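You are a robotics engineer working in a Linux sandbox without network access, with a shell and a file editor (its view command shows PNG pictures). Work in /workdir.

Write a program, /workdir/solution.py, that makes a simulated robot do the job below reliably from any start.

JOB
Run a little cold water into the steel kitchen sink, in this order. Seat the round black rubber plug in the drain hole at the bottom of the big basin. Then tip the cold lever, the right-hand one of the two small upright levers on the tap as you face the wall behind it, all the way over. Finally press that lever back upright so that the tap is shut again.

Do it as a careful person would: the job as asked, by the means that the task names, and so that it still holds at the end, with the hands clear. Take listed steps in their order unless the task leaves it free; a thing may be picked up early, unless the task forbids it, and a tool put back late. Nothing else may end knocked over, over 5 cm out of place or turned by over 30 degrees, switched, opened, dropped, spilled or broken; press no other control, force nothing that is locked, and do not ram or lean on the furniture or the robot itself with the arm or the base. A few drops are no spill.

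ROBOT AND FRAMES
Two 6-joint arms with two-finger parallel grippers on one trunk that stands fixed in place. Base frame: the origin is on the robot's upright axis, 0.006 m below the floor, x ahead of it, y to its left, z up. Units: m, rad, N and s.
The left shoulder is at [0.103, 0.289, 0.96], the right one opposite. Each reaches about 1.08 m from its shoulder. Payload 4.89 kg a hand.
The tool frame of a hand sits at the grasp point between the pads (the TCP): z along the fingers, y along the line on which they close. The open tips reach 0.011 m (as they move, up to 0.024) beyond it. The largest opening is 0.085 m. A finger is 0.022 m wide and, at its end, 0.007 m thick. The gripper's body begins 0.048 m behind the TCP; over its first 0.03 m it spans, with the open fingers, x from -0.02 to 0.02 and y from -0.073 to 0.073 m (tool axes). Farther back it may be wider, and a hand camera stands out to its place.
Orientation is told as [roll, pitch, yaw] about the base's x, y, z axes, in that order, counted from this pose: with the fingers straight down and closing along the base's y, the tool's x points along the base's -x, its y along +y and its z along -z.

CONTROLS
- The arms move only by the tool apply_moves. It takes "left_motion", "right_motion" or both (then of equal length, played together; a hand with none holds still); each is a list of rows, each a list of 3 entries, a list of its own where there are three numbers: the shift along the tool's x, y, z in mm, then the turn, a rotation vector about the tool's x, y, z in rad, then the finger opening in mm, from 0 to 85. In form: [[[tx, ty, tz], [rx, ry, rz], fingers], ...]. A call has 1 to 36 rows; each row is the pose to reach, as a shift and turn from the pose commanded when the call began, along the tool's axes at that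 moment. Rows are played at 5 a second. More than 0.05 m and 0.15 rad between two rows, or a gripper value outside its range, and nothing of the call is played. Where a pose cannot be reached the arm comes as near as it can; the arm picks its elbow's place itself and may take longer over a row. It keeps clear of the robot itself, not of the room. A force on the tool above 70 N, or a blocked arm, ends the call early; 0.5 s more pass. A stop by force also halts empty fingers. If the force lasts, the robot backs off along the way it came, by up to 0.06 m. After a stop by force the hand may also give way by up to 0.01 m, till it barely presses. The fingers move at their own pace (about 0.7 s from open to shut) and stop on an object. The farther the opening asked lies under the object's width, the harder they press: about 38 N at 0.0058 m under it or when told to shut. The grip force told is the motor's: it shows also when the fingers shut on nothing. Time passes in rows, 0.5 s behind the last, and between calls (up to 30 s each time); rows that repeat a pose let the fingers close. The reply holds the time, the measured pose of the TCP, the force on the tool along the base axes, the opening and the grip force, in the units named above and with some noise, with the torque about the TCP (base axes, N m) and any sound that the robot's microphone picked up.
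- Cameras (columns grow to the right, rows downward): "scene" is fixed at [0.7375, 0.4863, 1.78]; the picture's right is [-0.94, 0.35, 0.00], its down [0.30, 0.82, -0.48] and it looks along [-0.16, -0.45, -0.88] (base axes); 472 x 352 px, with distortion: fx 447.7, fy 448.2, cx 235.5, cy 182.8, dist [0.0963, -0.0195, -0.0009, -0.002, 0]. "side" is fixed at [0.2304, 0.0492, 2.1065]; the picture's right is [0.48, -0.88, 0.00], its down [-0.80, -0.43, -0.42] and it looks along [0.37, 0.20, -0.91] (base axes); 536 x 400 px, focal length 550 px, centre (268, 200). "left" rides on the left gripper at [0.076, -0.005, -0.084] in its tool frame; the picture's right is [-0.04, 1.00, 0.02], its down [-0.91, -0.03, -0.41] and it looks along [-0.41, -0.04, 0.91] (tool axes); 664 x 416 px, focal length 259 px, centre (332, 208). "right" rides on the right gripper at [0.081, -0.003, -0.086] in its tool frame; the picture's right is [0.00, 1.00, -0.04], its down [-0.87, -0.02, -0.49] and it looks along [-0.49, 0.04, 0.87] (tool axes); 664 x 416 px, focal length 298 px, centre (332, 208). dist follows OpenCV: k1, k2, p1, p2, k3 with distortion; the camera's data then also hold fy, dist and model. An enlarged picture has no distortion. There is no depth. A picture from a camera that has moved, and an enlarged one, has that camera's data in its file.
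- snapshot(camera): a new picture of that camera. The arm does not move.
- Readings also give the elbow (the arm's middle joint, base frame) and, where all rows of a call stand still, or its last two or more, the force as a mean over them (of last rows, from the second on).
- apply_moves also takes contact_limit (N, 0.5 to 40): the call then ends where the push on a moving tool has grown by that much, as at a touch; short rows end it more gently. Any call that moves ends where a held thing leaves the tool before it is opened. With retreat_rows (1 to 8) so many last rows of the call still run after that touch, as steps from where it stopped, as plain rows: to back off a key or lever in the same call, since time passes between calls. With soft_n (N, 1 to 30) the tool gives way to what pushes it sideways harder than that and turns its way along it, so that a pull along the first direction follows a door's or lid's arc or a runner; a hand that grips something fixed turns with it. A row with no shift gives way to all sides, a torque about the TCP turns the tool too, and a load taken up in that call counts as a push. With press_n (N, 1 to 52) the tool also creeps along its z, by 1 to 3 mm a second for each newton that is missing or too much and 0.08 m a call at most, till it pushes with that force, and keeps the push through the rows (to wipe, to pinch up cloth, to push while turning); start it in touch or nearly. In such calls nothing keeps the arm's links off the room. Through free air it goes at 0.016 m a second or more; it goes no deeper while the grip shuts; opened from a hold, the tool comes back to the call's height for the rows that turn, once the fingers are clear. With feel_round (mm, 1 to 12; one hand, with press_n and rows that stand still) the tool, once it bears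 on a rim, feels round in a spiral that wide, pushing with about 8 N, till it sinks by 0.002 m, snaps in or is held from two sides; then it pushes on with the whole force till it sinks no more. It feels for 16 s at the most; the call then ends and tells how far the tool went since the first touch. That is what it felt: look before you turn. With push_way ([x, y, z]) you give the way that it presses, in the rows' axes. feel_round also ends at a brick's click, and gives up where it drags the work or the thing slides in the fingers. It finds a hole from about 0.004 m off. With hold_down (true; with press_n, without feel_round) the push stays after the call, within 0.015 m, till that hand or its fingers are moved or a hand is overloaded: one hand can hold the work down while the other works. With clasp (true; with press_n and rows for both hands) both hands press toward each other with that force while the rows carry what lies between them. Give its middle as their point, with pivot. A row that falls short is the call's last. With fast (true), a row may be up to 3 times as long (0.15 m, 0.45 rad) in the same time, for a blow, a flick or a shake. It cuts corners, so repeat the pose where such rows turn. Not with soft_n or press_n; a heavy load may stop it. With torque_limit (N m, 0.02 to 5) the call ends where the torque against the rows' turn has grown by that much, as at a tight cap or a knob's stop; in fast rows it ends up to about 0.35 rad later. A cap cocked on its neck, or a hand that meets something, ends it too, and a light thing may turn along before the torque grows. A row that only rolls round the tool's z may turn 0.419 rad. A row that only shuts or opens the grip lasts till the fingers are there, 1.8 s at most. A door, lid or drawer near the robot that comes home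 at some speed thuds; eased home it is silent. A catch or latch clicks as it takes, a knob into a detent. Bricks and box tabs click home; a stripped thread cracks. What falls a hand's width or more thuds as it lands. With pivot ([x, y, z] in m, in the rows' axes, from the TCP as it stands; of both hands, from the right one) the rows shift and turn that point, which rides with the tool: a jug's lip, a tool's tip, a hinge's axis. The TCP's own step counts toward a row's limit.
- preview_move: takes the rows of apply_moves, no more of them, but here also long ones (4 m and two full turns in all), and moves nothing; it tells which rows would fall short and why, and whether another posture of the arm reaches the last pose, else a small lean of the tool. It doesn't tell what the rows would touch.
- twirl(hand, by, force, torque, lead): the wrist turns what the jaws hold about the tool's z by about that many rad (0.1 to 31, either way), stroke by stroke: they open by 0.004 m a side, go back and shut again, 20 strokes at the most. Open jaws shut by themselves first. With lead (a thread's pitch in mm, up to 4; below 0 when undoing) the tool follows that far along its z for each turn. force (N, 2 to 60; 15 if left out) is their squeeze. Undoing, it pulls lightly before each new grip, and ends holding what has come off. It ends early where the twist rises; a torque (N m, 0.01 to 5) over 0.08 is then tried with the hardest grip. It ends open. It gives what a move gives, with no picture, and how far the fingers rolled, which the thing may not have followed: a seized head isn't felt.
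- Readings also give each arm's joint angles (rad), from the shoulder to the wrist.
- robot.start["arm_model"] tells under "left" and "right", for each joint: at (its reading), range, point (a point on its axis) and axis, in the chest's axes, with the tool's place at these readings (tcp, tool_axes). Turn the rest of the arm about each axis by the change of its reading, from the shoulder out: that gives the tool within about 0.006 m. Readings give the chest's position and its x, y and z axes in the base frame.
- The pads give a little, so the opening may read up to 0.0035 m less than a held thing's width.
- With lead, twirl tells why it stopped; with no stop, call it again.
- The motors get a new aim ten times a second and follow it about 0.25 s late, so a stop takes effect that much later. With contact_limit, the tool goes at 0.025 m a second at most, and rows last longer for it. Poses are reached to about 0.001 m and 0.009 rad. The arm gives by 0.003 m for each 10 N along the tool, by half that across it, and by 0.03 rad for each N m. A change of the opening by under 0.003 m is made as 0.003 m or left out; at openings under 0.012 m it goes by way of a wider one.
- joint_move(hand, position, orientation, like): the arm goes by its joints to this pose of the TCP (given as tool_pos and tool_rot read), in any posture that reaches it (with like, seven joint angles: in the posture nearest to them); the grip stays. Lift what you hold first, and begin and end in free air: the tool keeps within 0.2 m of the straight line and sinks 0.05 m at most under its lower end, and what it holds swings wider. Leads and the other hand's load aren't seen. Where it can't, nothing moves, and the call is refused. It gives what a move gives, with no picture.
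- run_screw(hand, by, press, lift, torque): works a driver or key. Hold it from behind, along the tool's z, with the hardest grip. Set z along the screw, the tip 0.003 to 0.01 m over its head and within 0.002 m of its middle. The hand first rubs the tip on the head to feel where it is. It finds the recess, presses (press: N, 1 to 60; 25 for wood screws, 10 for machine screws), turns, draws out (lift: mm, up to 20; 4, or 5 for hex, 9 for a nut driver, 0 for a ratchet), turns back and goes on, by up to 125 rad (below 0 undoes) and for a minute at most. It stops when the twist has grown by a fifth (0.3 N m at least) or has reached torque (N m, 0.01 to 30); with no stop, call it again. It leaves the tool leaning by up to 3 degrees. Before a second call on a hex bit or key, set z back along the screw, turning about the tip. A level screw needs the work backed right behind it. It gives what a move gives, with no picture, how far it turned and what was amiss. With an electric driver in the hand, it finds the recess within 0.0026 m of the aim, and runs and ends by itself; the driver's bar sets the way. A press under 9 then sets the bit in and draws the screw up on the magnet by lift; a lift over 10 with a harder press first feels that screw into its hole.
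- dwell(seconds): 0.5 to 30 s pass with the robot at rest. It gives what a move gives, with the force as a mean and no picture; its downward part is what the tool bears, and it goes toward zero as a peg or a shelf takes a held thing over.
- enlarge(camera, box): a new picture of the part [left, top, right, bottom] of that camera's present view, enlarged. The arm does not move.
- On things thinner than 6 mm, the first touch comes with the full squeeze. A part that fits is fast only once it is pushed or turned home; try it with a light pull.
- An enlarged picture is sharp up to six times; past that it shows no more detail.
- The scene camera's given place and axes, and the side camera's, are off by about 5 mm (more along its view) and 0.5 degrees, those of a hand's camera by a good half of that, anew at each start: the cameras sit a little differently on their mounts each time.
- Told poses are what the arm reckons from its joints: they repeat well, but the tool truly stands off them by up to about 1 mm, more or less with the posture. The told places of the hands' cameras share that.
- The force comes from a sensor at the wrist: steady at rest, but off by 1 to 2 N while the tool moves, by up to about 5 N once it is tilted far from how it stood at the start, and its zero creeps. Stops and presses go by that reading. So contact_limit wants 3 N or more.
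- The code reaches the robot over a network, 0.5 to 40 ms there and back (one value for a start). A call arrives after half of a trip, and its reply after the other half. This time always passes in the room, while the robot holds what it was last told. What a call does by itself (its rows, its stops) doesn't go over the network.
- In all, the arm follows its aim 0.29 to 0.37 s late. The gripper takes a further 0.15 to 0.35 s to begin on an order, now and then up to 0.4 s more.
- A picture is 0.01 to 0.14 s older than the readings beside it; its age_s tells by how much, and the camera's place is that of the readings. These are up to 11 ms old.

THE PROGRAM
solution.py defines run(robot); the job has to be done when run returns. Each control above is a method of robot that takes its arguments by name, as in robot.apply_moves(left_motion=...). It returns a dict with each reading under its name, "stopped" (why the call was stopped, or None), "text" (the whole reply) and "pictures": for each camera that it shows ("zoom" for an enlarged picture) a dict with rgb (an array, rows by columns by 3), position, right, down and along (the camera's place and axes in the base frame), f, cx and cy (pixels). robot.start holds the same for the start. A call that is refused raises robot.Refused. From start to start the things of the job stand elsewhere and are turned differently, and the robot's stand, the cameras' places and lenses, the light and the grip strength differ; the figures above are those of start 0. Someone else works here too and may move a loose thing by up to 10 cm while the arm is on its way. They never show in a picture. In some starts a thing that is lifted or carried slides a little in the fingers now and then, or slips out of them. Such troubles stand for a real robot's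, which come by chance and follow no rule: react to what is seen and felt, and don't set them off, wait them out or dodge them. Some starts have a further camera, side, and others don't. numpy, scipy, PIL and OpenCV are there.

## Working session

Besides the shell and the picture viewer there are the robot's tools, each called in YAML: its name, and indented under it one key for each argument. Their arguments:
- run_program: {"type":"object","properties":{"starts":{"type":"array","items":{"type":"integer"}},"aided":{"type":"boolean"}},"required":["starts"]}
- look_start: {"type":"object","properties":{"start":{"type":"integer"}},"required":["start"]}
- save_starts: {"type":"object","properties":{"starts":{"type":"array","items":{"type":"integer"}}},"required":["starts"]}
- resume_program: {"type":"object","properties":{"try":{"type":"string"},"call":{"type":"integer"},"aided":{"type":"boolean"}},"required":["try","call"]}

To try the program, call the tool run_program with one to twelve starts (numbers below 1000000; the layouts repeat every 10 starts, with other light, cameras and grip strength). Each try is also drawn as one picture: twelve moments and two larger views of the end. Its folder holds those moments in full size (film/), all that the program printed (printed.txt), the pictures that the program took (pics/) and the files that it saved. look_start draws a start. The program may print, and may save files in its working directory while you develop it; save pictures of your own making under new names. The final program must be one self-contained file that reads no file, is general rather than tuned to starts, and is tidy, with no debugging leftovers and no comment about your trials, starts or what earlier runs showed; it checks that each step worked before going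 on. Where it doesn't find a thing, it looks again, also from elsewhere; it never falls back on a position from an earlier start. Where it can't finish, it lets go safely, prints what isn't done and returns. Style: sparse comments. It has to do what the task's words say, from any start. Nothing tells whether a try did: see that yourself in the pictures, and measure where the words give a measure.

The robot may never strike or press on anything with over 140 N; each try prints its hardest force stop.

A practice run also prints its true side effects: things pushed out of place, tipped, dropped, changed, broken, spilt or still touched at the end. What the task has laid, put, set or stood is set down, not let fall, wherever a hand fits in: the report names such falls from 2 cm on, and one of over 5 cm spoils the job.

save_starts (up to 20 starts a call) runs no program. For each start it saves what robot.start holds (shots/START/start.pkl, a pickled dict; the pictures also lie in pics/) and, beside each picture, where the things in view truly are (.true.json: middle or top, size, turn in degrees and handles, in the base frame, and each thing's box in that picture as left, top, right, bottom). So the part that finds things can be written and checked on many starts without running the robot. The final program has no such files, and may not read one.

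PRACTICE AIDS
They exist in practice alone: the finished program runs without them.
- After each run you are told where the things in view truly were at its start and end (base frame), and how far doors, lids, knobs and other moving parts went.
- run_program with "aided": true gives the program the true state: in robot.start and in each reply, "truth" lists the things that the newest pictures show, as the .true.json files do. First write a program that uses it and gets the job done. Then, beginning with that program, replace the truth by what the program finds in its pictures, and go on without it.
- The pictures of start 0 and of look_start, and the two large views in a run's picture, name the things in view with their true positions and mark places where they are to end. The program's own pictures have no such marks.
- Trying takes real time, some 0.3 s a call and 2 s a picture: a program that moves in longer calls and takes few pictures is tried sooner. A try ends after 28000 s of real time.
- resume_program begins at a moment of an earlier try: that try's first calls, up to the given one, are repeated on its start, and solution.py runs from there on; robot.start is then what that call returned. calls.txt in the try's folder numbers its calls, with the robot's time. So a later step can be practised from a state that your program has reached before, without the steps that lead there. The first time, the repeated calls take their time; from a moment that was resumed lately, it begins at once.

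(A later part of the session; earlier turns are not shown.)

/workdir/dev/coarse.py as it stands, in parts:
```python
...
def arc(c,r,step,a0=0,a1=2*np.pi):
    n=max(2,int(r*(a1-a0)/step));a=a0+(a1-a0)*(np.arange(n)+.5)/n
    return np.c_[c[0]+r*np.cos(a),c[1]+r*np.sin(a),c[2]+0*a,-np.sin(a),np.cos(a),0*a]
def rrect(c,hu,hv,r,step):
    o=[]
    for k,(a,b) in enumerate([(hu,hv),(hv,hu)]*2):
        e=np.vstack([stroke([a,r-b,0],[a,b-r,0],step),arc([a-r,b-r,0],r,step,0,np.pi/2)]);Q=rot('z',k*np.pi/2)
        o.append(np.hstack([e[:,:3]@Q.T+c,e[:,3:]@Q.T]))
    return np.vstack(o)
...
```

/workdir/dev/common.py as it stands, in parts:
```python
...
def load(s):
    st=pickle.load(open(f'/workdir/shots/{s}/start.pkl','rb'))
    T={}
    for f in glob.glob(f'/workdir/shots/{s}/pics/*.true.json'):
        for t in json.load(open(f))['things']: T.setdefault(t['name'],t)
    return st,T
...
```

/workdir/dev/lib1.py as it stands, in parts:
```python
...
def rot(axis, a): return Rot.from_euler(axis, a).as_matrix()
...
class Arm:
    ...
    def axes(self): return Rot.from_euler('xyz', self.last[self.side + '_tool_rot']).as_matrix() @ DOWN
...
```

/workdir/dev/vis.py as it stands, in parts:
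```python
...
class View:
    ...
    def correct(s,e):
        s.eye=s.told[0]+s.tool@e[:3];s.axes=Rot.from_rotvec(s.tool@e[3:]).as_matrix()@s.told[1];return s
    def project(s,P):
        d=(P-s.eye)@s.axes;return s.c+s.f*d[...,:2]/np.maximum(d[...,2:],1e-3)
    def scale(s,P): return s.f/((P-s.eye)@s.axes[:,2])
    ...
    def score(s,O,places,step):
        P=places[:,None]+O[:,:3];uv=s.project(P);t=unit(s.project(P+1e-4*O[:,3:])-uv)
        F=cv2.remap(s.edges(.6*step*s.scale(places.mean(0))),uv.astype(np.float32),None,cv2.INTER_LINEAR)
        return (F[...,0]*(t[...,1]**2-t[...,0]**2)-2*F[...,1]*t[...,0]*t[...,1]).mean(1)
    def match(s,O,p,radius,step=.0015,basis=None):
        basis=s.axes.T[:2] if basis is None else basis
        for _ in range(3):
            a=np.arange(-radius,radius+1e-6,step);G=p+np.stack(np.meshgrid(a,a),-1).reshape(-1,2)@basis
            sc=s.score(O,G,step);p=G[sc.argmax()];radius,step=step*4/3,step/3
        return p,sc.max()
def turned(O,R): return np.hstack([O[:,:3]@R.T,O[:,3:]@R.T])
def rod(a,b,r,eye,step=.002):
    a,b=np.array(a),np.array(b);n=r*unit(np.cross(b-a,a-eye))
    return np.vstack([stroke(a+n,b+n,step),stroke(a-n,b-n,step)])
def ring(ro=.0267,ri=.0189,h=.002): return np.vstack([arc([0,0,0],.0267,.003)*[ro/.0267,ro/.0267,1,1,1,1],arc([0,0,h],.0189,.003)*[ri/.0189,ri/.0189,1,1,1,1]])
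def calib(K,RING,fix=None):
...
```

```bash
cd /workdir/dev && for f in common.py coarse.py vis.py model.py ks.py; do echo "#### $f"; cat $f; done
```

```text
#### common.py
import pickle,json,glob,numpy as np,cv2
from scipy.spatial.transform import Rotation as Rot
def rot(axis,a): return Rot.from_euler(axis,a).as_matrix()
def load(s):
    st=pickle.load(open(f'/workdir/shots/{s}/start.pkl','rb'))
    T={}
    for f in glob.glob(f'/workdir/shots/{s}/pics/*.true.json'):
        for t in json.load(open(f))['things']: T.setdefault(t['name'],t)
    return st,T
def project(pic,P):
    d=np.asarray(P,float)-pic['position']; z=d@pic['along']
    x=(d@pic['right'])/z;y=(d@pic['down'])/z
    if 'dist' in pic:
        k1,k2,p1,p2,k3=pic['dist']; r2=x*x+y*y; g=1+r2*(k1+r2*(k2+r2*k3))
        x,y=x*g+2*p1*x*y+p2*(r2+2*x*x),y*g+p1*(r2+2*y*y)+2*p2*x*y
    return np.stack([pic['cx']+pic['f']*x,pic['cy']+pic.get('fy',pic['f'])*y],-1),z
def ray(pic,uv):
    d=pic['along']+pic['right']*(uv[0]-pic['cx'])/pic['f']+pic['down']*(uv[1]-pic['cy'])/pic['f']
    return d/np.linalg.norm(d)
def tri(obs):
    A=np.zeros((3,3));b=np.zeros(3)
    for pic,uv in obs:
        d=ray(pic,uv);M=np.eye(3)-np.outer(d,d);A+=M;b+=M@pic['position']
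    P=np.linalg.solve(A,b)
    return P,[np.round(project(p,P)[0]-uv,1) for p,uv in obs]
def frame(T):
    hole=np.array(T['kitchen plug hole']['top'])
    return hole,np.radians(T['kitchen plug hole']['yaw']+90)
def loadpic(f):
    p={k:(np.array(v) if isinstance(v,list) else v) for k,v in json.load(open(f[:-4]+'.json')).items()}
    p['rgb']=cv2.imread(f)[:,:,::-1].copy(); return p
import os
ALL=sorted(int(x) for x in os.listdir('/workdir/shots'))
YAW={0:4.95,1:-6.6,2:-5.8,3:-4.1,4:-4.1,5:-0.45,6:6.75,7:-2.25,8:-6.95,9:-2.55}
def frame2(s,T):
    return np.array(T['kitchen plug hole']['top']),np.radians(YAW[s%10])
def ortho(pic,h,th,w,ur,vr,res):
    u=np.arange(ur[1],ur[0],-res);v=np.arange(vr[1],vr[0],-res)
    P=np.stack(np.broadcast_arrays(u[:,None],v[None,:],w),-1)@rot('z',th).T+h
    uv,z=project(pic,P);uv=(uv-0.5).astype(np.float32)
    return cv2.remap(pic['rgb'],uv[...,0],uv[...,1],cv2.INTER_LINEAR)
#### coarse.py
from common import *
import time
def stroke(a,b,step):
    a,b=np.array(a,float),np.array(b,float);n=max(2,int(np.linalg.norm(b-a)/step))
    P=a+(b-a)*((np.arange(n)+.5)/n)[:,None]
    return np.hstack([P,np.tile((b-a)/np.linalg.norm(b-a),(n,1))])
def arc(c,r,step,a0=0,a1=2*np.pi):
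    n=max(2,int(r*(a1-a0)/step));a=a0+(a1-a0)*(np.arange(n)+.5)/n
    return np.c_[c[0]+r*np.cos(a),c[1]+r*np.sin(a),c[2]+0*a,-np.sin(a),np.cos(a),0*a]
def rrect(c,hu,hv,r,step):
    o=[]
    for k,(a,b) in enumerate([(hu,hv),(hv,hu)]*2):
        e=np.vstack([stroke([a,r-b,0],[a,b-r,0],step),arc([a-r,b-r,0],r,step,0,np.pi/2)]);Q=rot('z',k*np.pi/2)
        o.append(np.hstack([e[:,:3]@Q.T+c,e[:,3:]@Q.T]))
    return np.vstack(o)
st=.004
M=np.vstack([rrect([0,0,0],.176,.16,.05,st),rrect([.0095,.256,0],.116,.04,.028,st),stroke([-.233,-.2,0],[-.233,.6,0],st*2),stroke([-.233,-.2,0],[.3,-.2,0],st*2)]+[stroke([u,.32,0],[u,.45,0],st) for u in(.146,.05,-.045,-.14)])
def edgefield(im,sig,floor=0.02):
    g=np.log(cv2.GaussianBlur(im.astype(np.float32),(0,0),sig)+12)
    gx=cv2.Sobel(g,-1,1,0)/8*sig;gy=cv2.Sobel(g,-1,0,1)/8*sig
    a=(gx*gx-gy*gy).mean(2);b=(2*gx*gy).mean(2);m=(gx*gx+gy*gy).mean(2)+floor**2
    return np.dstack([a/m,b/m])
def coarse(pics):
    res=.004;x=np.arange(0.1,1.5,res);y=np.arange(-1,1.7,res)
    G=np.stack(np.broadcast_arrays(x[None,:],y[:,None],.9),-1);F=0
    for p in pics:
        uv,z=project(p,G);H,W=p['rgb'].shape[:2]
        d=G-p['position'];ok=(z>.5*np.linalg.norm(d,axis=-1))&(uv>1).all(-1)&(uv<[W-1,H-1]).all(-1)
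        if 'dist' in p: ok&=z>.65*np.linalg.norm(d,axis=-1)
        im=cv2.remap(p['rgb'],(uv-.5).astype(np.float32),None,cv2.INTER_LINEAR,borderMode=cv2.BORDER_REPLICATE)
        F=F+edgefield(im,1.0,.04)*ok[...,None]
    F=cv2.GaussianBlur(F,(0,0),1.5)-cv2.GaussianBlur(F,(0,0),8)
    best=[]
    for yaw in np.radians(np.arange(-30,31,2)):
        Q=rot('z',yaw);P=M[:,:3]@Q.T;t=M[:,3:]@Q.T
        ij=np.round(P[:,:2]/res).astype(int);lo=ij.min(0);ij-=lo
        K=np.zeros((ij[:,1].max()+1,ij[:,0].max()+1,2),np.float32)
        np.add.at(K,(ij[:,1],ij[:,0]),np.c_[t[:,1]**2-t[:,0]**2,-2*t[:,0]*t[:,1]]/len(M))
        best.append(sum(cv2.filter2D(F[...,k],-1,K[...,k],anchor=tuple(int(v) for v in -lo),borderType=cv2.BORDER_CONSTANT) for k in (0,1)))
    S=np.array(best);k,i,j=np.unravel_index(S.argmax(),S.shape);top=S.max()
    S[:,max(0,i-10):i+10,max(0,j-10):j+10]=0
    return x[j],y[i],-30+2*k,top,S.max()
if __name__=='__main__':
    R=[]
    for s in ALL:
        S,T=load(s);h,th=frame2(s,T);t=time.time()
        x,y,yaw,a,b=coarse([p for c,p in S['pictures'].items() if c!='side'])
        R.append([s,x-h[0],y-h[1],yaw-np.degrees(th),a,b,a/b,time.time()-t])
    R=np.array(R);np.set_printoptions(suppress=True,precision=3,linewidth=150)
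    print(R.min(0),R.max(0),R.std(0),sep='\n');print(R[np.argsort(R[:,6])[:8]])
#### vis.py
from common import *
from coarse import stroke,arc,rrect
from scipy.optimize import least_squares,minimize
np.set_printoptions(suppress=True,precision=4,linewidth=170)
def unit(v): return v/np.linalg.norm(v,axis=-1,keepdims=True)
class View:
    def __init__(s,pic,tool):
        s.rgb=pic['rgb'];s.tool=tool;s.told=np.array(pic['position']),np.array([pic['right'],pic['down'],pic['along']]).T
        s.eye,s.axes=s.told;s.f=pic['f'];s.c=np.array([pic['cx'],pic['cy']])-.5;s.fields={}
    def correct(s,e):
        s.eye=s.told[0]+s.tool@e[:3];s.axes=Rot.from_rotvec(s.tool@e[3:]).as_matrix()@s.told[1];return s
    def project(s,P):
        d=(P-s.eye)@s.axes;return s.c+s.f*d[...,:2]/np.maximum(d[...,2:],1e-3)
    def scale(s,P): return s.f/((P-s.eye)@s.axes[:,2])
    def edges(s,sig):
        sig=round(max(sig,1.0),1)
        if sig not in s.fields:
            g=np.log(cv2.GaussianBlur(s.rgb.astype(np.float32),(0,0),sig)+12)
            gx=cv2.Sobel(g,-1,1,0)*sig/8;gy=cv2.Sobel(g,-1,0,1)*sig/8
            m=np.sqrt((gx*gx+gy*gy).mean(2,keepdims=True))
            s.fields[sig]=np.dstack([(gx*gx-gy*gy).mean(2),(2*gx*gy).mean(2)])/(m+0.02)**2
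        return s.fields[sig]
    def score(s,O,places,step):
        P=places[:,None]+O[:,:3];uv=s.project(P);t=unit(s.project(P+1e-4*O[:,3:])-uv)
        F=cv2.remap(s.edges(.6*step*s.scale(places.mean(0))),uv.astype(np.float32),None,cv2.INTER_LINEAR)
        return (F[...,0]*(t[...,1]**2-t[...,0]**2)-2*F[...,1]*t[...,0]*t[...,1]).mean(1)
    def match(s,O,p,radius,step=.0015,basis=None):
        basis=s.axes.T[:2] if basis is None else basis
        for _ in range(3):
            a=np.arange(-radius,radius+1e-6,step);G=p+np.stack(np.meshgrid(a,a),-1).reshape(-1,2)@basis
            sc=s.score(O,G,step);p=G[sc.argmax()];radius,step=step*4/3,step/3
        return p,sc.max()
def turned(O,R): return np.hstack([O[:,:3]@R.T,O[:,3:]@R.T])
def rod(a,b,r,eye,step=.002):
    a,b=np.array(a),np.array(b);n=r*unit(np.cross(b-a,a-eye))
    return np.vstack([stroke(a+n,b+n,step),stroke(a-n,b-n,step)])
def ring(ro=.0267,ri=.0189,h=.002): return np.vstack([arc([0,0,0],.0267,.003)*[ro/.0267,ro/.0267,1,1,1,1],arc([0,0,h],.0189,.003)*[ri/.0189,ri/.0189,1,1,1,1]])
def calib(K,RING,fix=None):
    T=K[0]['T'];hole=np.array(T['kitchen plug hole']['top']);obs=[]
    for k in K:
        if k['tag']=='drain':
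            v=View(k['pic'],k['axes']);p,sc=v.match(RING,hole,.02);obs.append((v,v.project(p),sc))
    def f(x):
        return np.concatenate([(v.correct(x[3:]).project(x[:3])-uv)/v.scale(hole)/.0004 for v,uv,_ in obs]+[x[3:6]/.003,x[6:]/.005])
    r=least_squares(f,np.r_[hole,np.zeros(6)],x_scale=.003)
    return r.x,r.fun[:8]*.4,[o[2] for o in obs],hole
if __name__=='__main__':
    for d in sorted(glob.glob('../runs/012_*')):
        K=pickle.load(open(d+'/keep.pkl','rb'));x,res,sc,hole=calib(K,ring())
        print(d,'hole err',1000*(x[:3]-hole),'cam',1000*x[3:],'\n res',res,np.round(sc,2))
        V=[View(k['pic'],k['axes']).correct(x[3:]) for k in K if k['tag']=='drain']
        P=[v.match(ring(),x[:3],.003)[0] for v in V]
        r=minimize(lambda y:-sum(v.match(ring(*y/1000),p,.0006,.0003)[1] for v,p in zip(V,P)),[26.7,18.9,2],method='Nelder-Mead',options=dict(xatol=.03,fatol=1e-3,initial_simplex=np.array([26.7,18.9,2])+np.vstack([np.zeros(3),.5*np.eye(3)])));print(' ring',r.x,r.fun/4)
#### model.py
from common import *
from scipy.optimize import least_squares
DOWN=np.diag([-1.,1,-1])
AM=load(0)[0]['arm_model']; CH=np.array([0,0,.96])
def fk(q,side='left'):
    m=AM[side];R=np.eye(3);t=np.zeros(3);pts=[];axs=[]
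    for i,j in enumerate([0,1,3,4,5,6]):
        p=np.array(m['point'][j]);a=np.array(m['axis'][j])
        pts.append(R@p+t+CH);axs.append(R@a)
        Q=Rot.from_rotvec(a*(q[i]-m['at'][j])).as_matrix()
        t=t+R@(p-Q@p);R=R@Q
    return R@m['tcp']+t+CH,R@np.array(m['tool_axes']).T,pts,axs
def ik(p,R,q0=None,side='left'):
    q0=np.delete(AM[side]['at'],2) if q0 is None else q0
    def f(q):
        a,B,_,_=fk(q,side);return np.r_[a-p,.3*Rot.from_matrix(B@R.T).as_rotvec()]
    r=least_squares(f,q0,max_nfev=60);return r.x,np.linalg.norm(r.fun)
def seg(a,b,r,n=8): return [(*(np.array(a)+(np.array(b)-a)*t),r) for t in np.linspace(0,1,n)]
def hand(gap=.026):
    S=[]
    for s in(-1,1):
        for x in(-.01,.01):
            S+=seg((x,s*(gap/2+.02),-.028),(x,s*.058,-.085),.01,6)
    S+=seg((0,0,-.09),(0,0,-.26),.04)
    for y in(-.012,.012): S+=seg((-.048,y,-.095),(-.048,y,-.11),.016,2)
    S+=[(.08,0,-.098,.024)]+seg((.04,0,-.12),(.07,0,-.1),.008,3)
    return np.array(S)
def arm(q,side='left'):
    _,_,P,A=fk(q,side)
    S=seg(P[3]+A[1]*.03,P[4]-A[1]*.01,.045)+seg(P[4]-A[4]*.02,P[4]+A[4]*.1,.045)+seg(P[2],P[3],.045,16)+seg(P[2],P[2]-A[1]*.15,.062)+seg(P[1],P[2]-A[1]*.13,.06)
    return np.array(S)
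PIV=np.array([.230,.153,.2075])
def spout(az=0.83):
    d=np.array([-np.cos(az),-np.sin(az),0]);R=.067
    S=seg((0,0,.03),(0,0,.163),.009,20)+seg((0,0,-.06),(0,0,.012),.021)+seg((0,-.035,0),(0,.035,0),.012)
    S+=[(*(d*R*(1-np.cos(t))+[0,0,.163+R*np.sin(t)]),.009) for t in np.linspace(0,np.pi,30)]+seg(d*2*R+[0,0,.163],d*2*R+[0,0,.138],.011)
    S+=seg((0,.034,.01),(-.004,.04,.043),.0045)
    S=np.array(S);S[:,:3]+=PIV;return S
SP=spout()
def box(P,lo,hi):
    d=np.maximum(np.array(lo)-P,P-hi);return np.linalg.norm(np.maximum(d,0),axis=1)+np.minimum(d.max(1),0)
def clear(S):
    P,r=S[:,:3],S[:,3]
    o={'tap':(np.linalg.norm(P[:,None]-SP[:,:3],axis=2)-SP[:,3]).min(1)}
    q=np.abs(P[:,:2])-[.126,.11];basin=np.linalg.norm(np.maximum(q,0),axis=1)+np.minimum(q.max(1),0)-.05
    rim=np.hypot(np.maximum(-basin,0),np.maximum(P[:,2]-.15,0))
    o['counter']=np.maximum(box(P,[-.235,-.205,-1],[.37,.8,.15]),np.minimum(rim,P[:,2]))
    o['shelf']=box(P,[-.09,-.8,-1],[.4,-.21,1.2]);o['wall']=np.minimum(.365-P[:,0],.8-P[:,1])
    o['stuff']=np.minimum(box(P,[.25,-.135,.14],[.29,.02,.22]),box(P,[.22,-.2,.14],[.27,-.145,.42]))
    return {k:round(float((v-r).min()),3) for k,v in o.items()}
def place(H,p,R):
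    H=H.copy();H[:,:3]=H[:,:3]@R.T+p;return H
STANDS=[(.64,-.06,5),(.68,.1,5),(.75,-.14,5),(.58,-.04,-7),(.66,-.2,-7),(.64,-.21,-4),(.74,.48,-4),(.62,.61,0),(.77,.46,0),(.59,.81,7),(.75,-.13,7),(.8,.28,7),(.86,.28,-2),(.75,-.134,-7),(.58,.41,-3)]
if __name__=='__main__':
    for yaw in(0,10,20,30):
        for tilt in(40,45,50,55):
            R=rot('z',-np.radians(yaw))@rot('y',-np.radians(tilt))@rot('z',-np.pi/2)@DOWN
            o=[]
            for al in(0,80):
                tip=PIV+[-.045*np.sin(np.radians(al)),-.04,.045*np.cos(np.radians(al))]
                p=tip+R[:,2]*(.01-.023)+R[:,1]*(.006 if al==0 else -.006)
                H=place(hand(),p,R);o.append(clear(H)['tap'])
            w=(np.linalg.norm(H[:,:2]-(PIV[:2]+[-.09,-.099]),axis=1)-H[:,3])[H[:,2]<PIV[2]+.17].min()
            bad=[];cl={}
            for x,y,t in STANDS:
                S=rot('z',np.radians(t));h=np.array([x,y,.75])
                q,e=ik(h+S@(PIV+[0,-.04,.05]),S@R)
                if e>1e-3:bad.append((x,y))
                A=arm(q);A[:,:3]=(A[:,:3]-h)@S
                for k,v in clear(A).items():cl[k]=min(cl.get(k,9),v)
            print(yaw,tilt,o,'water',w.round(3),bad,cl,R[:,0].round(2),R[:,1].round(2))
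#### ks.py
import sys,pickle,cv2,numpy as np,glob,os
tags=sys.argv[1].split(',');n=int(sys.argv[2]);s=float(sys.argv[3]);ims=[]
for d in sys.argv[4:]:
    for k in pickle.load(open(d+'/keep.pkl','rb')):
        if k['tag'] in tags:
            im=cv2.resize(k['pic']['rgb'][::-1,::-1,::-1].copy(),None,fx=s,fy=s,interpolation=cv2.INTER_AREA)
            cv2.putText(im,d.split('start')[-1]+' '+k['tag'],(3,12),0,.4,(0,255,255));ims.append(im)
while len(ims)%n: ims.append(0*ims[0])
cv2.imwrite('/workdir/dev/s.png',np.vstack([np.hstack(ims[i:i+n]) for i in range(0,len(ims),n)]))
```

```bash
cd /workdir/dev && python ks.py over,tray,tapw,basin 3 0.75 ../runs/012_start1 ../runs/012_start18 && python -c "
from common import *
S,T=load(0)
for k,v in T.items(): print(k,v)
"
```

```text
sink plug {'name': 'sink plug', 'centre': [0.582, 0.343, 0.904], 'size': [0.052, 0.052, 0.025], 'yaw': 160.0, 'tilt': 0, 'foot_top_z': [0.892, 0.917], 'handles': [[0.582, 0.343, 0.913]], 'box': [219, 235, 241, 257]}
kitchen plug hole {'name': 'kitchen plug hole', 'top': [0.677, 0.099, 0.757], 'size': [0.024, 0.024], 'yaw': -85.0}
cold tap lever {'name': 'cold tap lever', 'centre': [0.895, 0.239, 0.967], 'handles': [[0.893, 0.232, 0.999]], 'moves': 'turns', 'axis': [0.09, -1.0, 0.0], 'pivot': [0.892, 0.271, 0.964], 'now': 0.0, 'shut_open': [0.0, 75.0], 'box': [325, 138, 337, 154]}
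back plate knob {'name': 'back plate knob', 'centre': [0.385, 0.599, 0.869], 'handles': [[0.38, 0.598, 0.869]], 'moves': 'turns', 'axis': [1.0, 0.09, 0.0], 'pivot': [0.394, 0.6, 0.869], 'now': 0.0, 'shut_open': [0.0, 210.0], 'box': [86, 263, 104, 278]}
kitchen tap spout {'name': 'kitchen tap spout', 'centre': [0.856, 0.225, 1.137], 'handles': [[0.851, 0.22, 1.194]], 'moves': 'turns', 'axis': [0.0, 0.0, 1.0], 'pivot': [0.892, 0.271, 0.996], 'now': 0.0, 'shut_open': [-35.0, 20.0], 'box': [316, 93, 359, 165]}
front plate knob {'name': 'front plate knob', 'centre': [0.378, 0.677, 0.87], 'handles': [[0.373, 0.677, 0.87]], 'moves': 'turns', 'axis': [1.0, 0.09, 0.0], 'pivot': [0.387, 0.678, 0.87], 'now': 0.0, 'shut_open': [0.0, 210.0], 'box': [57, 251, 75, 266]}
```

View /workdir/dev/s.png

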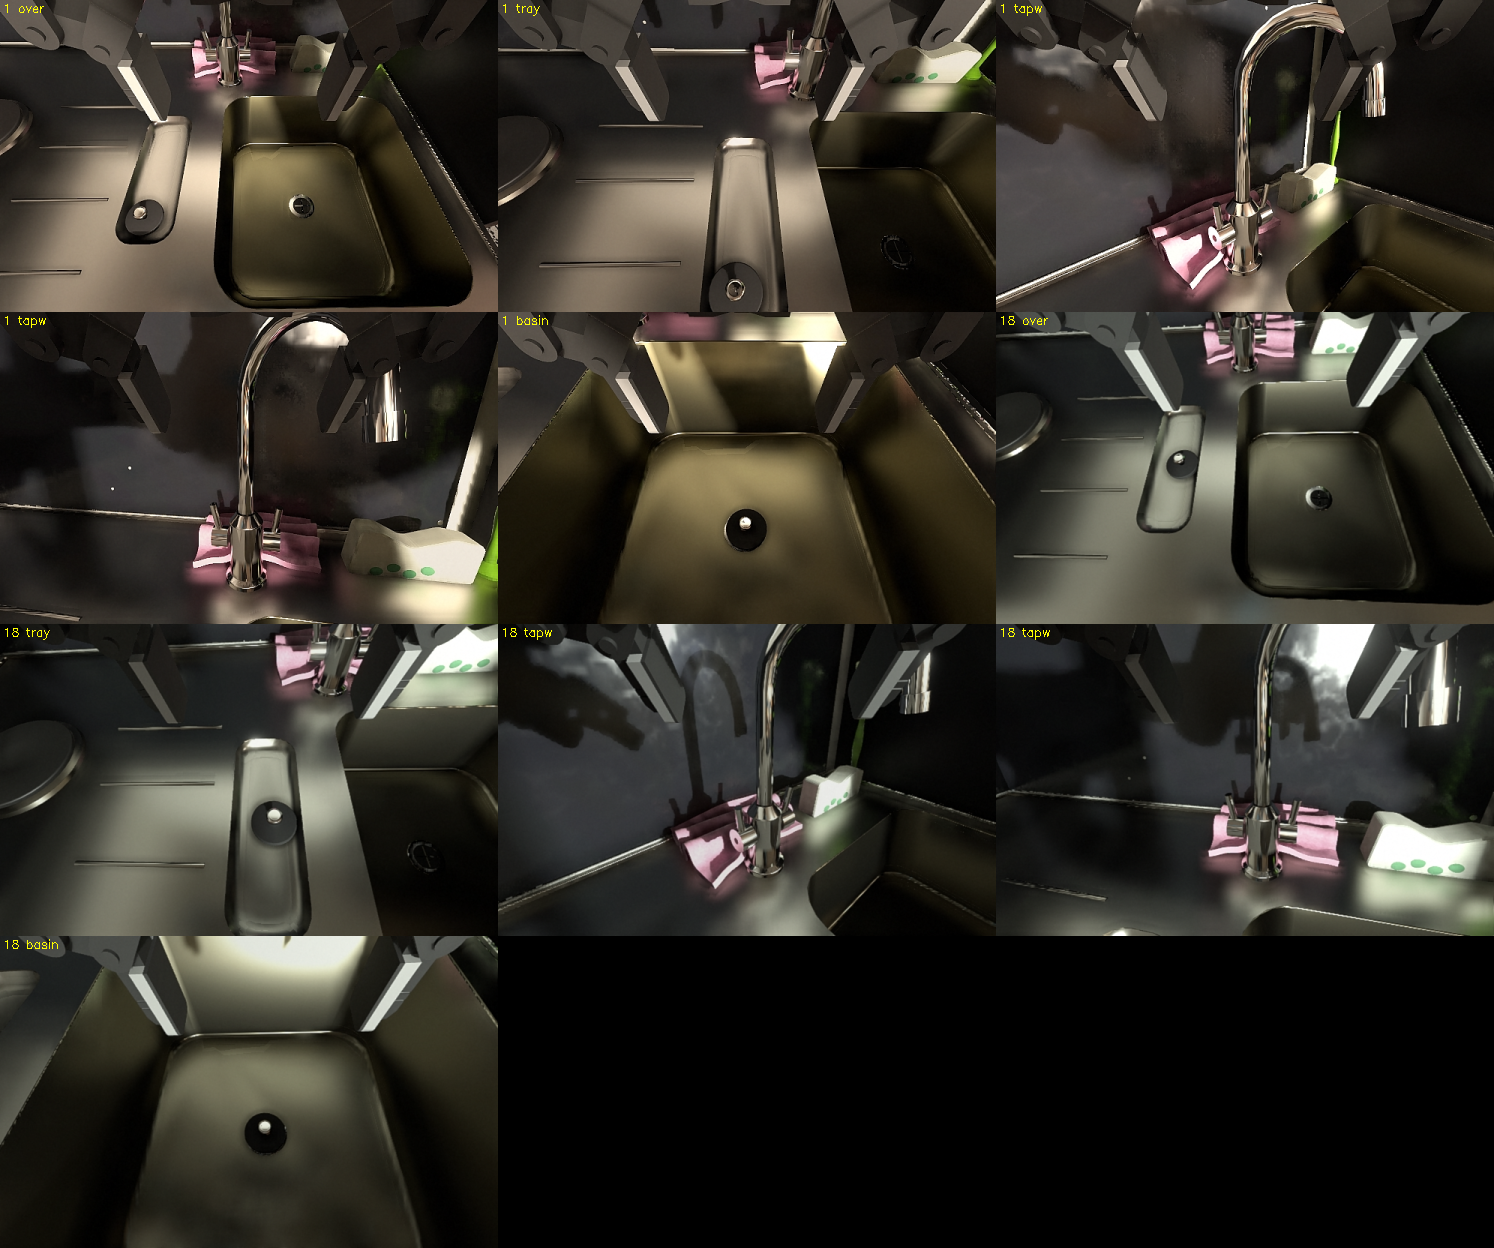

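```bash
cd /workdir/dev && cat > tap.py <<'E'
from vis import *
PIV=np.array([.2299,.153,.2075])
def frame3(T):
    hole=np.array(T['kitchen plug hole']['top']);piv=np.array(T['cold tap lever']['pivot'])
    return hole,piv,rot('z',np.arctan2(*(piv-hole)[[1,0]])-np.arctan2(.153,.2299))
def pin(eye,deg=0,side=-1):
    M=rot('y',-np.radians(deg))
    return rod(M@[-.001,side*.0345,.013],M@[-.004,side*.0405,.045],.0042,eye)
def tap(eye):
    return np.vstack([rod([0,0,-.05],[0,0,-.014],.0204,eye),rod([0,0,.035],[0,0,.09],.0086,eye,.004),pin(eye),pin(eye,0,1),
      rod([0,.022,0],[0,.043,0],.0115,eye),rod([0,-.022,0],[0,-.043,0],.0115,eye),arc([0,.044,0],.0115,.003)[:0]])
def draw(v,O,p,col=(0,255,0),im=None,z=2):
    im=cv2.resize(v.rgb,None,fx=z,fy=z,interpolation=cv2.INTER_CUBIC) if im is None else im
    for q in v.project(O[:,:3]+p): cv2.circle(im,tuple(np.round(((q+.5)*z-.5)*16).astype(int)),16,col,-1,cv2.LINE_AA,4)
    return im
def sheet(ims,n,f='s.png'):
    ims=[i[::-1,::-1,::-1] for i in ims]
    while len(ims)%n: ims.append(0*ims[0])
    cv2.imwrite(f,np.vstack([np.hstack(ims[i:i+n]) for i in range(0,len(ims),n)]))
if __name__=='__main__':
    ims=[]
    for d in ('1','7','18'):
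        K=pickle.load(open(f'../runs/012_start{d}/keep.pkl','rb'));x,res,sc,hole=calib(K,ring(h=.0004));hole,piv,S=frame3(K[0]['T'])
        for k in K:
            if k['tag']=='tap':
                v=View(k['pic'],k['axes']).correct(x[3:]);O=turned(tap((v.eye-piv)@S),S)
                p,sc=v.match(O,piv,.015);print(d,1000*(p-piv)@S,sc)
                ims.append(draw(v,O,p)[100:760,380:940])
    sheet(ims,3)
E
python tap.py
```

```text
1 [-1.4603  0.1851 -3.6362] 0.42755756068105677
1 [-0.3481 -1.048  -1.7724] 0.4921401696611574
7 [ 0.6523 -0.657   2.1484] 0.3652143004947934
7 [ 1.3007 -1.5305  3.231 ] 0.46612057301672516
18 [-0.8271  0.506  -2.1288] 0.37147833999901786
18 [ 0.8236 -0.3946  1.8483] 0.4482942891951739
```

View /workdir/dev/s.png

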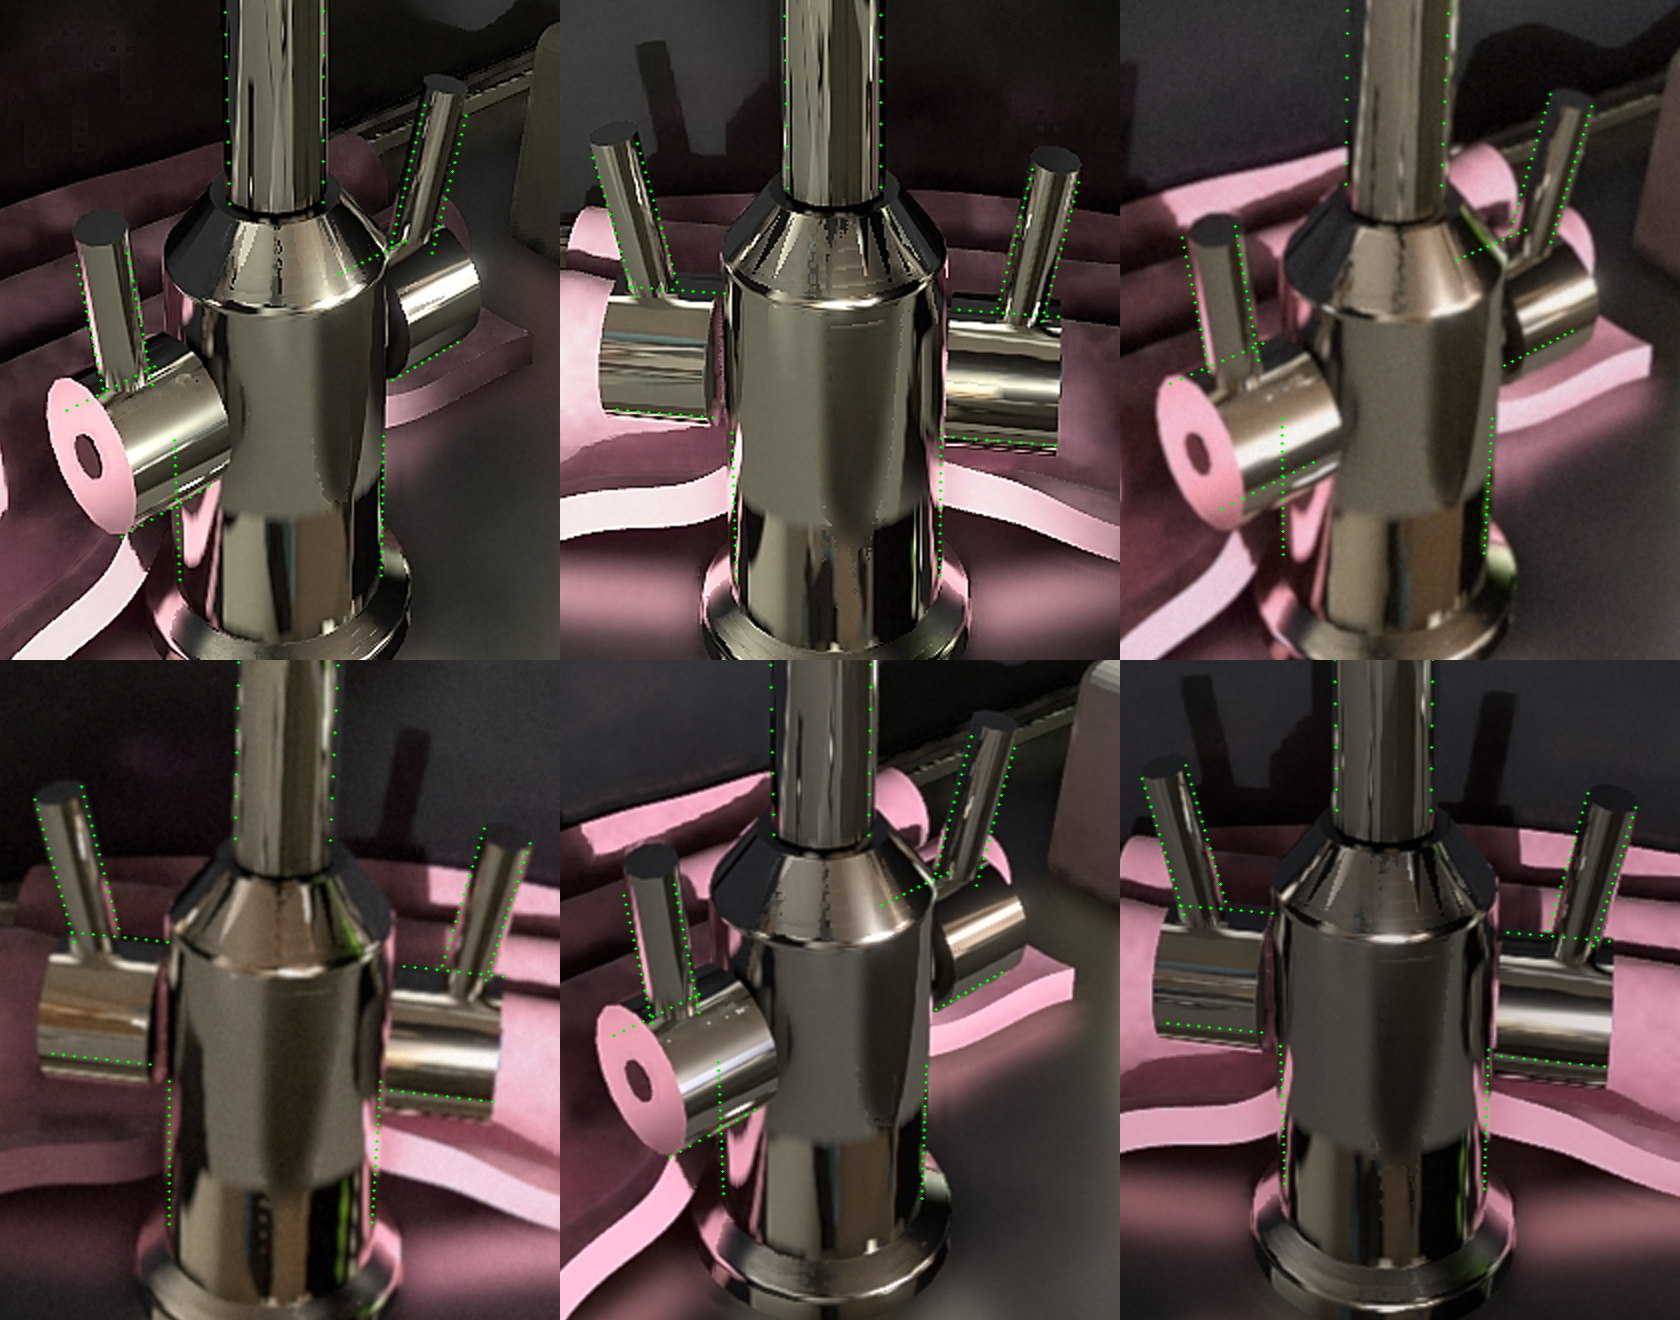

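```bash
cd /workdir/dev && python ks.py plug,held,seated,wet 6 0.45 ../runs/012_start1 ../runs/012_start7 ../runs/012_start18 && cp s.png s1.png && python ks.py lever 6 0.45 ../runs/012_start1 ../runs/012_start7 ../runs/012_start18 && python -c "
import cv2,numpy as np
cv2.imwrite('s.png',np.vstack([cv2.imread('s1.png'),cv2.imread('s.png')]))"
```

```text
(no output)
```

View /workdir/dev/s.png

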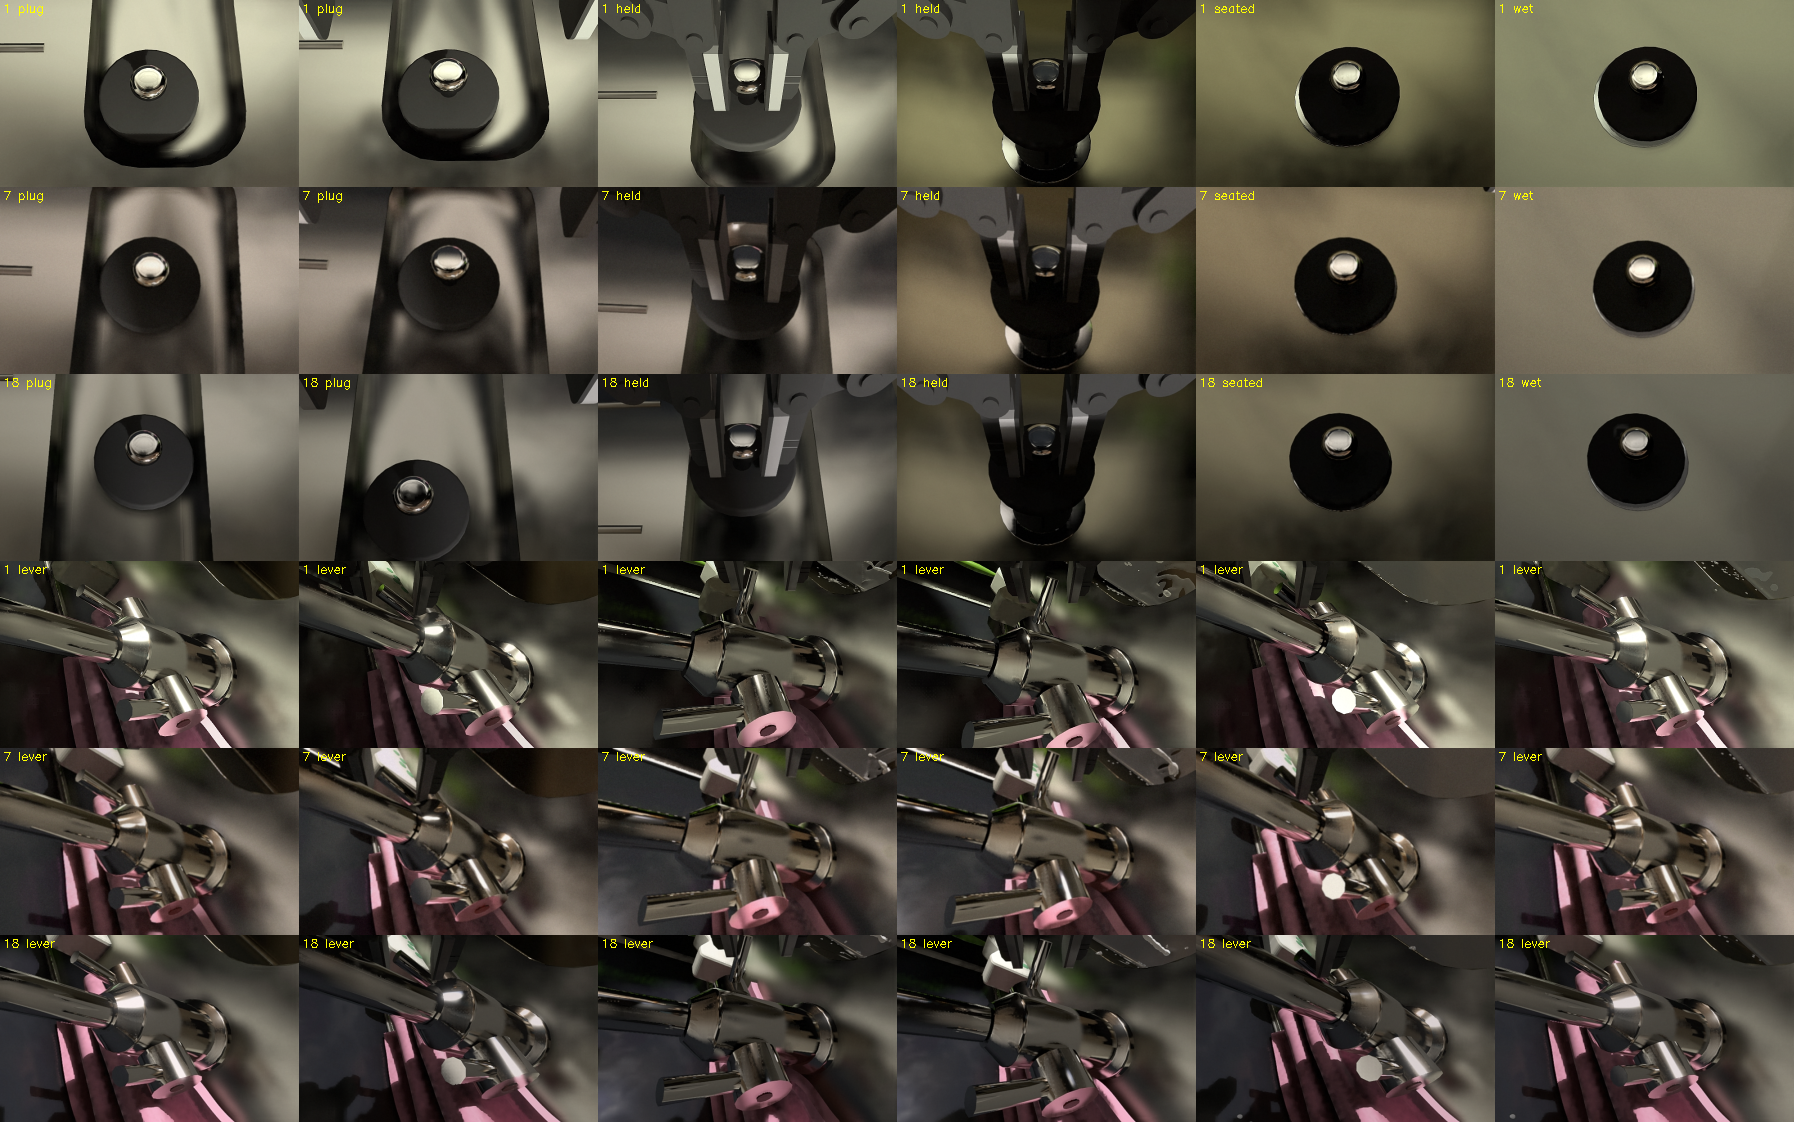

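```bash
cd /workdir/dev && cat > dims.py <<'E'
from tap import *
def calib_fixed(K):
    hole,piv,S=frame3(K[0]['T']);obs=[]
    for k in K:
        if k['tag']=='drain':
            v=View(k['pic'],k['axes']);p,sc=v.match(ring(h=.0004),hole,.02);obs.append((v,v.project(p)))
    f=lambda x:np.concatenate([(v.correct(x[3:]).project(x[:3])-uv)/v.scale(hole)/.0004 for v,uv in obs]+[x[3:6]/.003,x[6:]/.005,(x[:3]-hole)/.0005])
    return least_squares(f,np.r_[hole,np.zeros(6)],x_scale=.003).x
def near(eye,w,r,half=1.2):
    a=np.arctan2(eye[1],eye[0]);return arc([0,0,w],r,r*2*half/20.5,a-half,a+half)
if __name__=='__main__':
  V=[];PV=[];OV=[]
  for d in ('1','7','18'):
    K=pickle.load(open(f'../runs/012_start{d}/keep.pkl','rb'));x=calib_fixed(K);hole,piv,S=frame3(K[0]['T'])
    for k in K:
        v=View(k['pic'],k['axes']).correct(x[3:])
        if k['tag']=='tap':
            O=turned(tap((v.eye-piv)@S),S);p,sc=v.match(O,piv,.006,basis=np.array([v.axes[:,0],[0,0,0]]));V.append((v,p,S))
        if k['tag'] in('over','tray','trayz','basin'): OV.append((v,hole,S,k['tag']))
  ws=np.arange(-.064,.04,.0004);rs=np.arange(.007,.03,.0004)
  A=np.zeros((len(ws),len(rs)))
  for v,p,S in V:
    for j,r in enumerate(rs):
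        A[:,j]+=v.score(turned(near((v.eye-p)@S,0,r,1.4),S),p+ws[:,None]*[0,0,1],.0006)/len(V)
  from scipy.ndimage import maximum_filter
  for i,j in zip(*np.nonzero((A==maximum_filter(A,5))&(A>.25))): print('w %.4f r %.4f %.2f'%(ws[i],rs[j],A[i,j]))
  def opt(name,fn,x0,views,step=.0008):
    def f(x): return -np.mean([v.score(turned(fn((v.eye-p)@S,x/1000),S),p[None],step)[0] for v,p,S,*_ in views])
    x0=np.array(x0,float);r=minimize(f,x0,method='Nelder-Mead',options=dict(xatol=.03,fatol=1e-4,initial_simplex=x0+np.vstack([0*x0,np.eye(len(x0))])));print(name,r.x.round(1),round(f(x0),2),round(r.fun,2))
  opt('pin',lambda e,x:np.vstack([rod([x[0],s*x[1],.016],[x[2],s*x[3],.042],x[4],e) for s in(-1,1)]),[-1,35,-4,40,4.2],V)
  opt('stem',lambda e,x:rod([0,0,.035],[0,0,.07],x[0],e),[8.6],V)
  opt('body',lambda e,x:rod([0,0,-.05],[0,0,-.014],x[0],e),[20.4],V)
  opt('hub',lambda e,x:np.vstack([rod([0,s*.024,0],[0,s*.042,0],x[0],e) for s in(-1,1)]),[13],V[1::2])
  opt('tip',lambda e,x:np.vstack([arc([x[0],s*x[1],x[2]],.0042,.002) for s in(-1,1)]),[-4,40.5,45,],V)
  opt('basin',lambda e,x:rrect(x[:3],*x[3:],.004),[0,0,148,176,160,50],[o for o in OV if o[3]=='over'],.003)
  opt('tray',lambda e,x:rrect(x[:3],*x[3:],.004),[9.5,256,148,116,40,28],[o for o in OV if o[3]!='basin'],.002)
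E
python dims.py
```

```text
w -0.0632 r 0.0242 0.31
w -0.0608 r 0.0262 0.33
w -0.0532 r 0.0266 0.55
w -0.0496 r 0.0194 0.26
w -0.0484 r 0.0202 0.26
w 0.0148 r 0.0082 0.29
w 0.0164 r 0.0094 0.29
w 0.0200 r 0.0174 0.33
w 0.0212 r 0.0190 0.33
w 0.0228 r 0.0206 0.40
w 0.0352 r 0.0078 0.53
w 0.0356 r 0.0090 0.54
pin [-0.3 35.6 -3.5 39.9  2.4] -0.55 -0.68
stem [8.5] -0.65 -0.65
body [19.3] -0.3 -0.4
hub [13.4] -0.3 -0.33
tip [-3.9 39.8 46.3] -0.11 -0.29
basin [  0.4  -2.1 148.9 177.3 160.4  50.4] -0.51 -0.62
tray [  8.4 256.3 148.6 115.4  39.5  29.3] -0.66 -0.69
```

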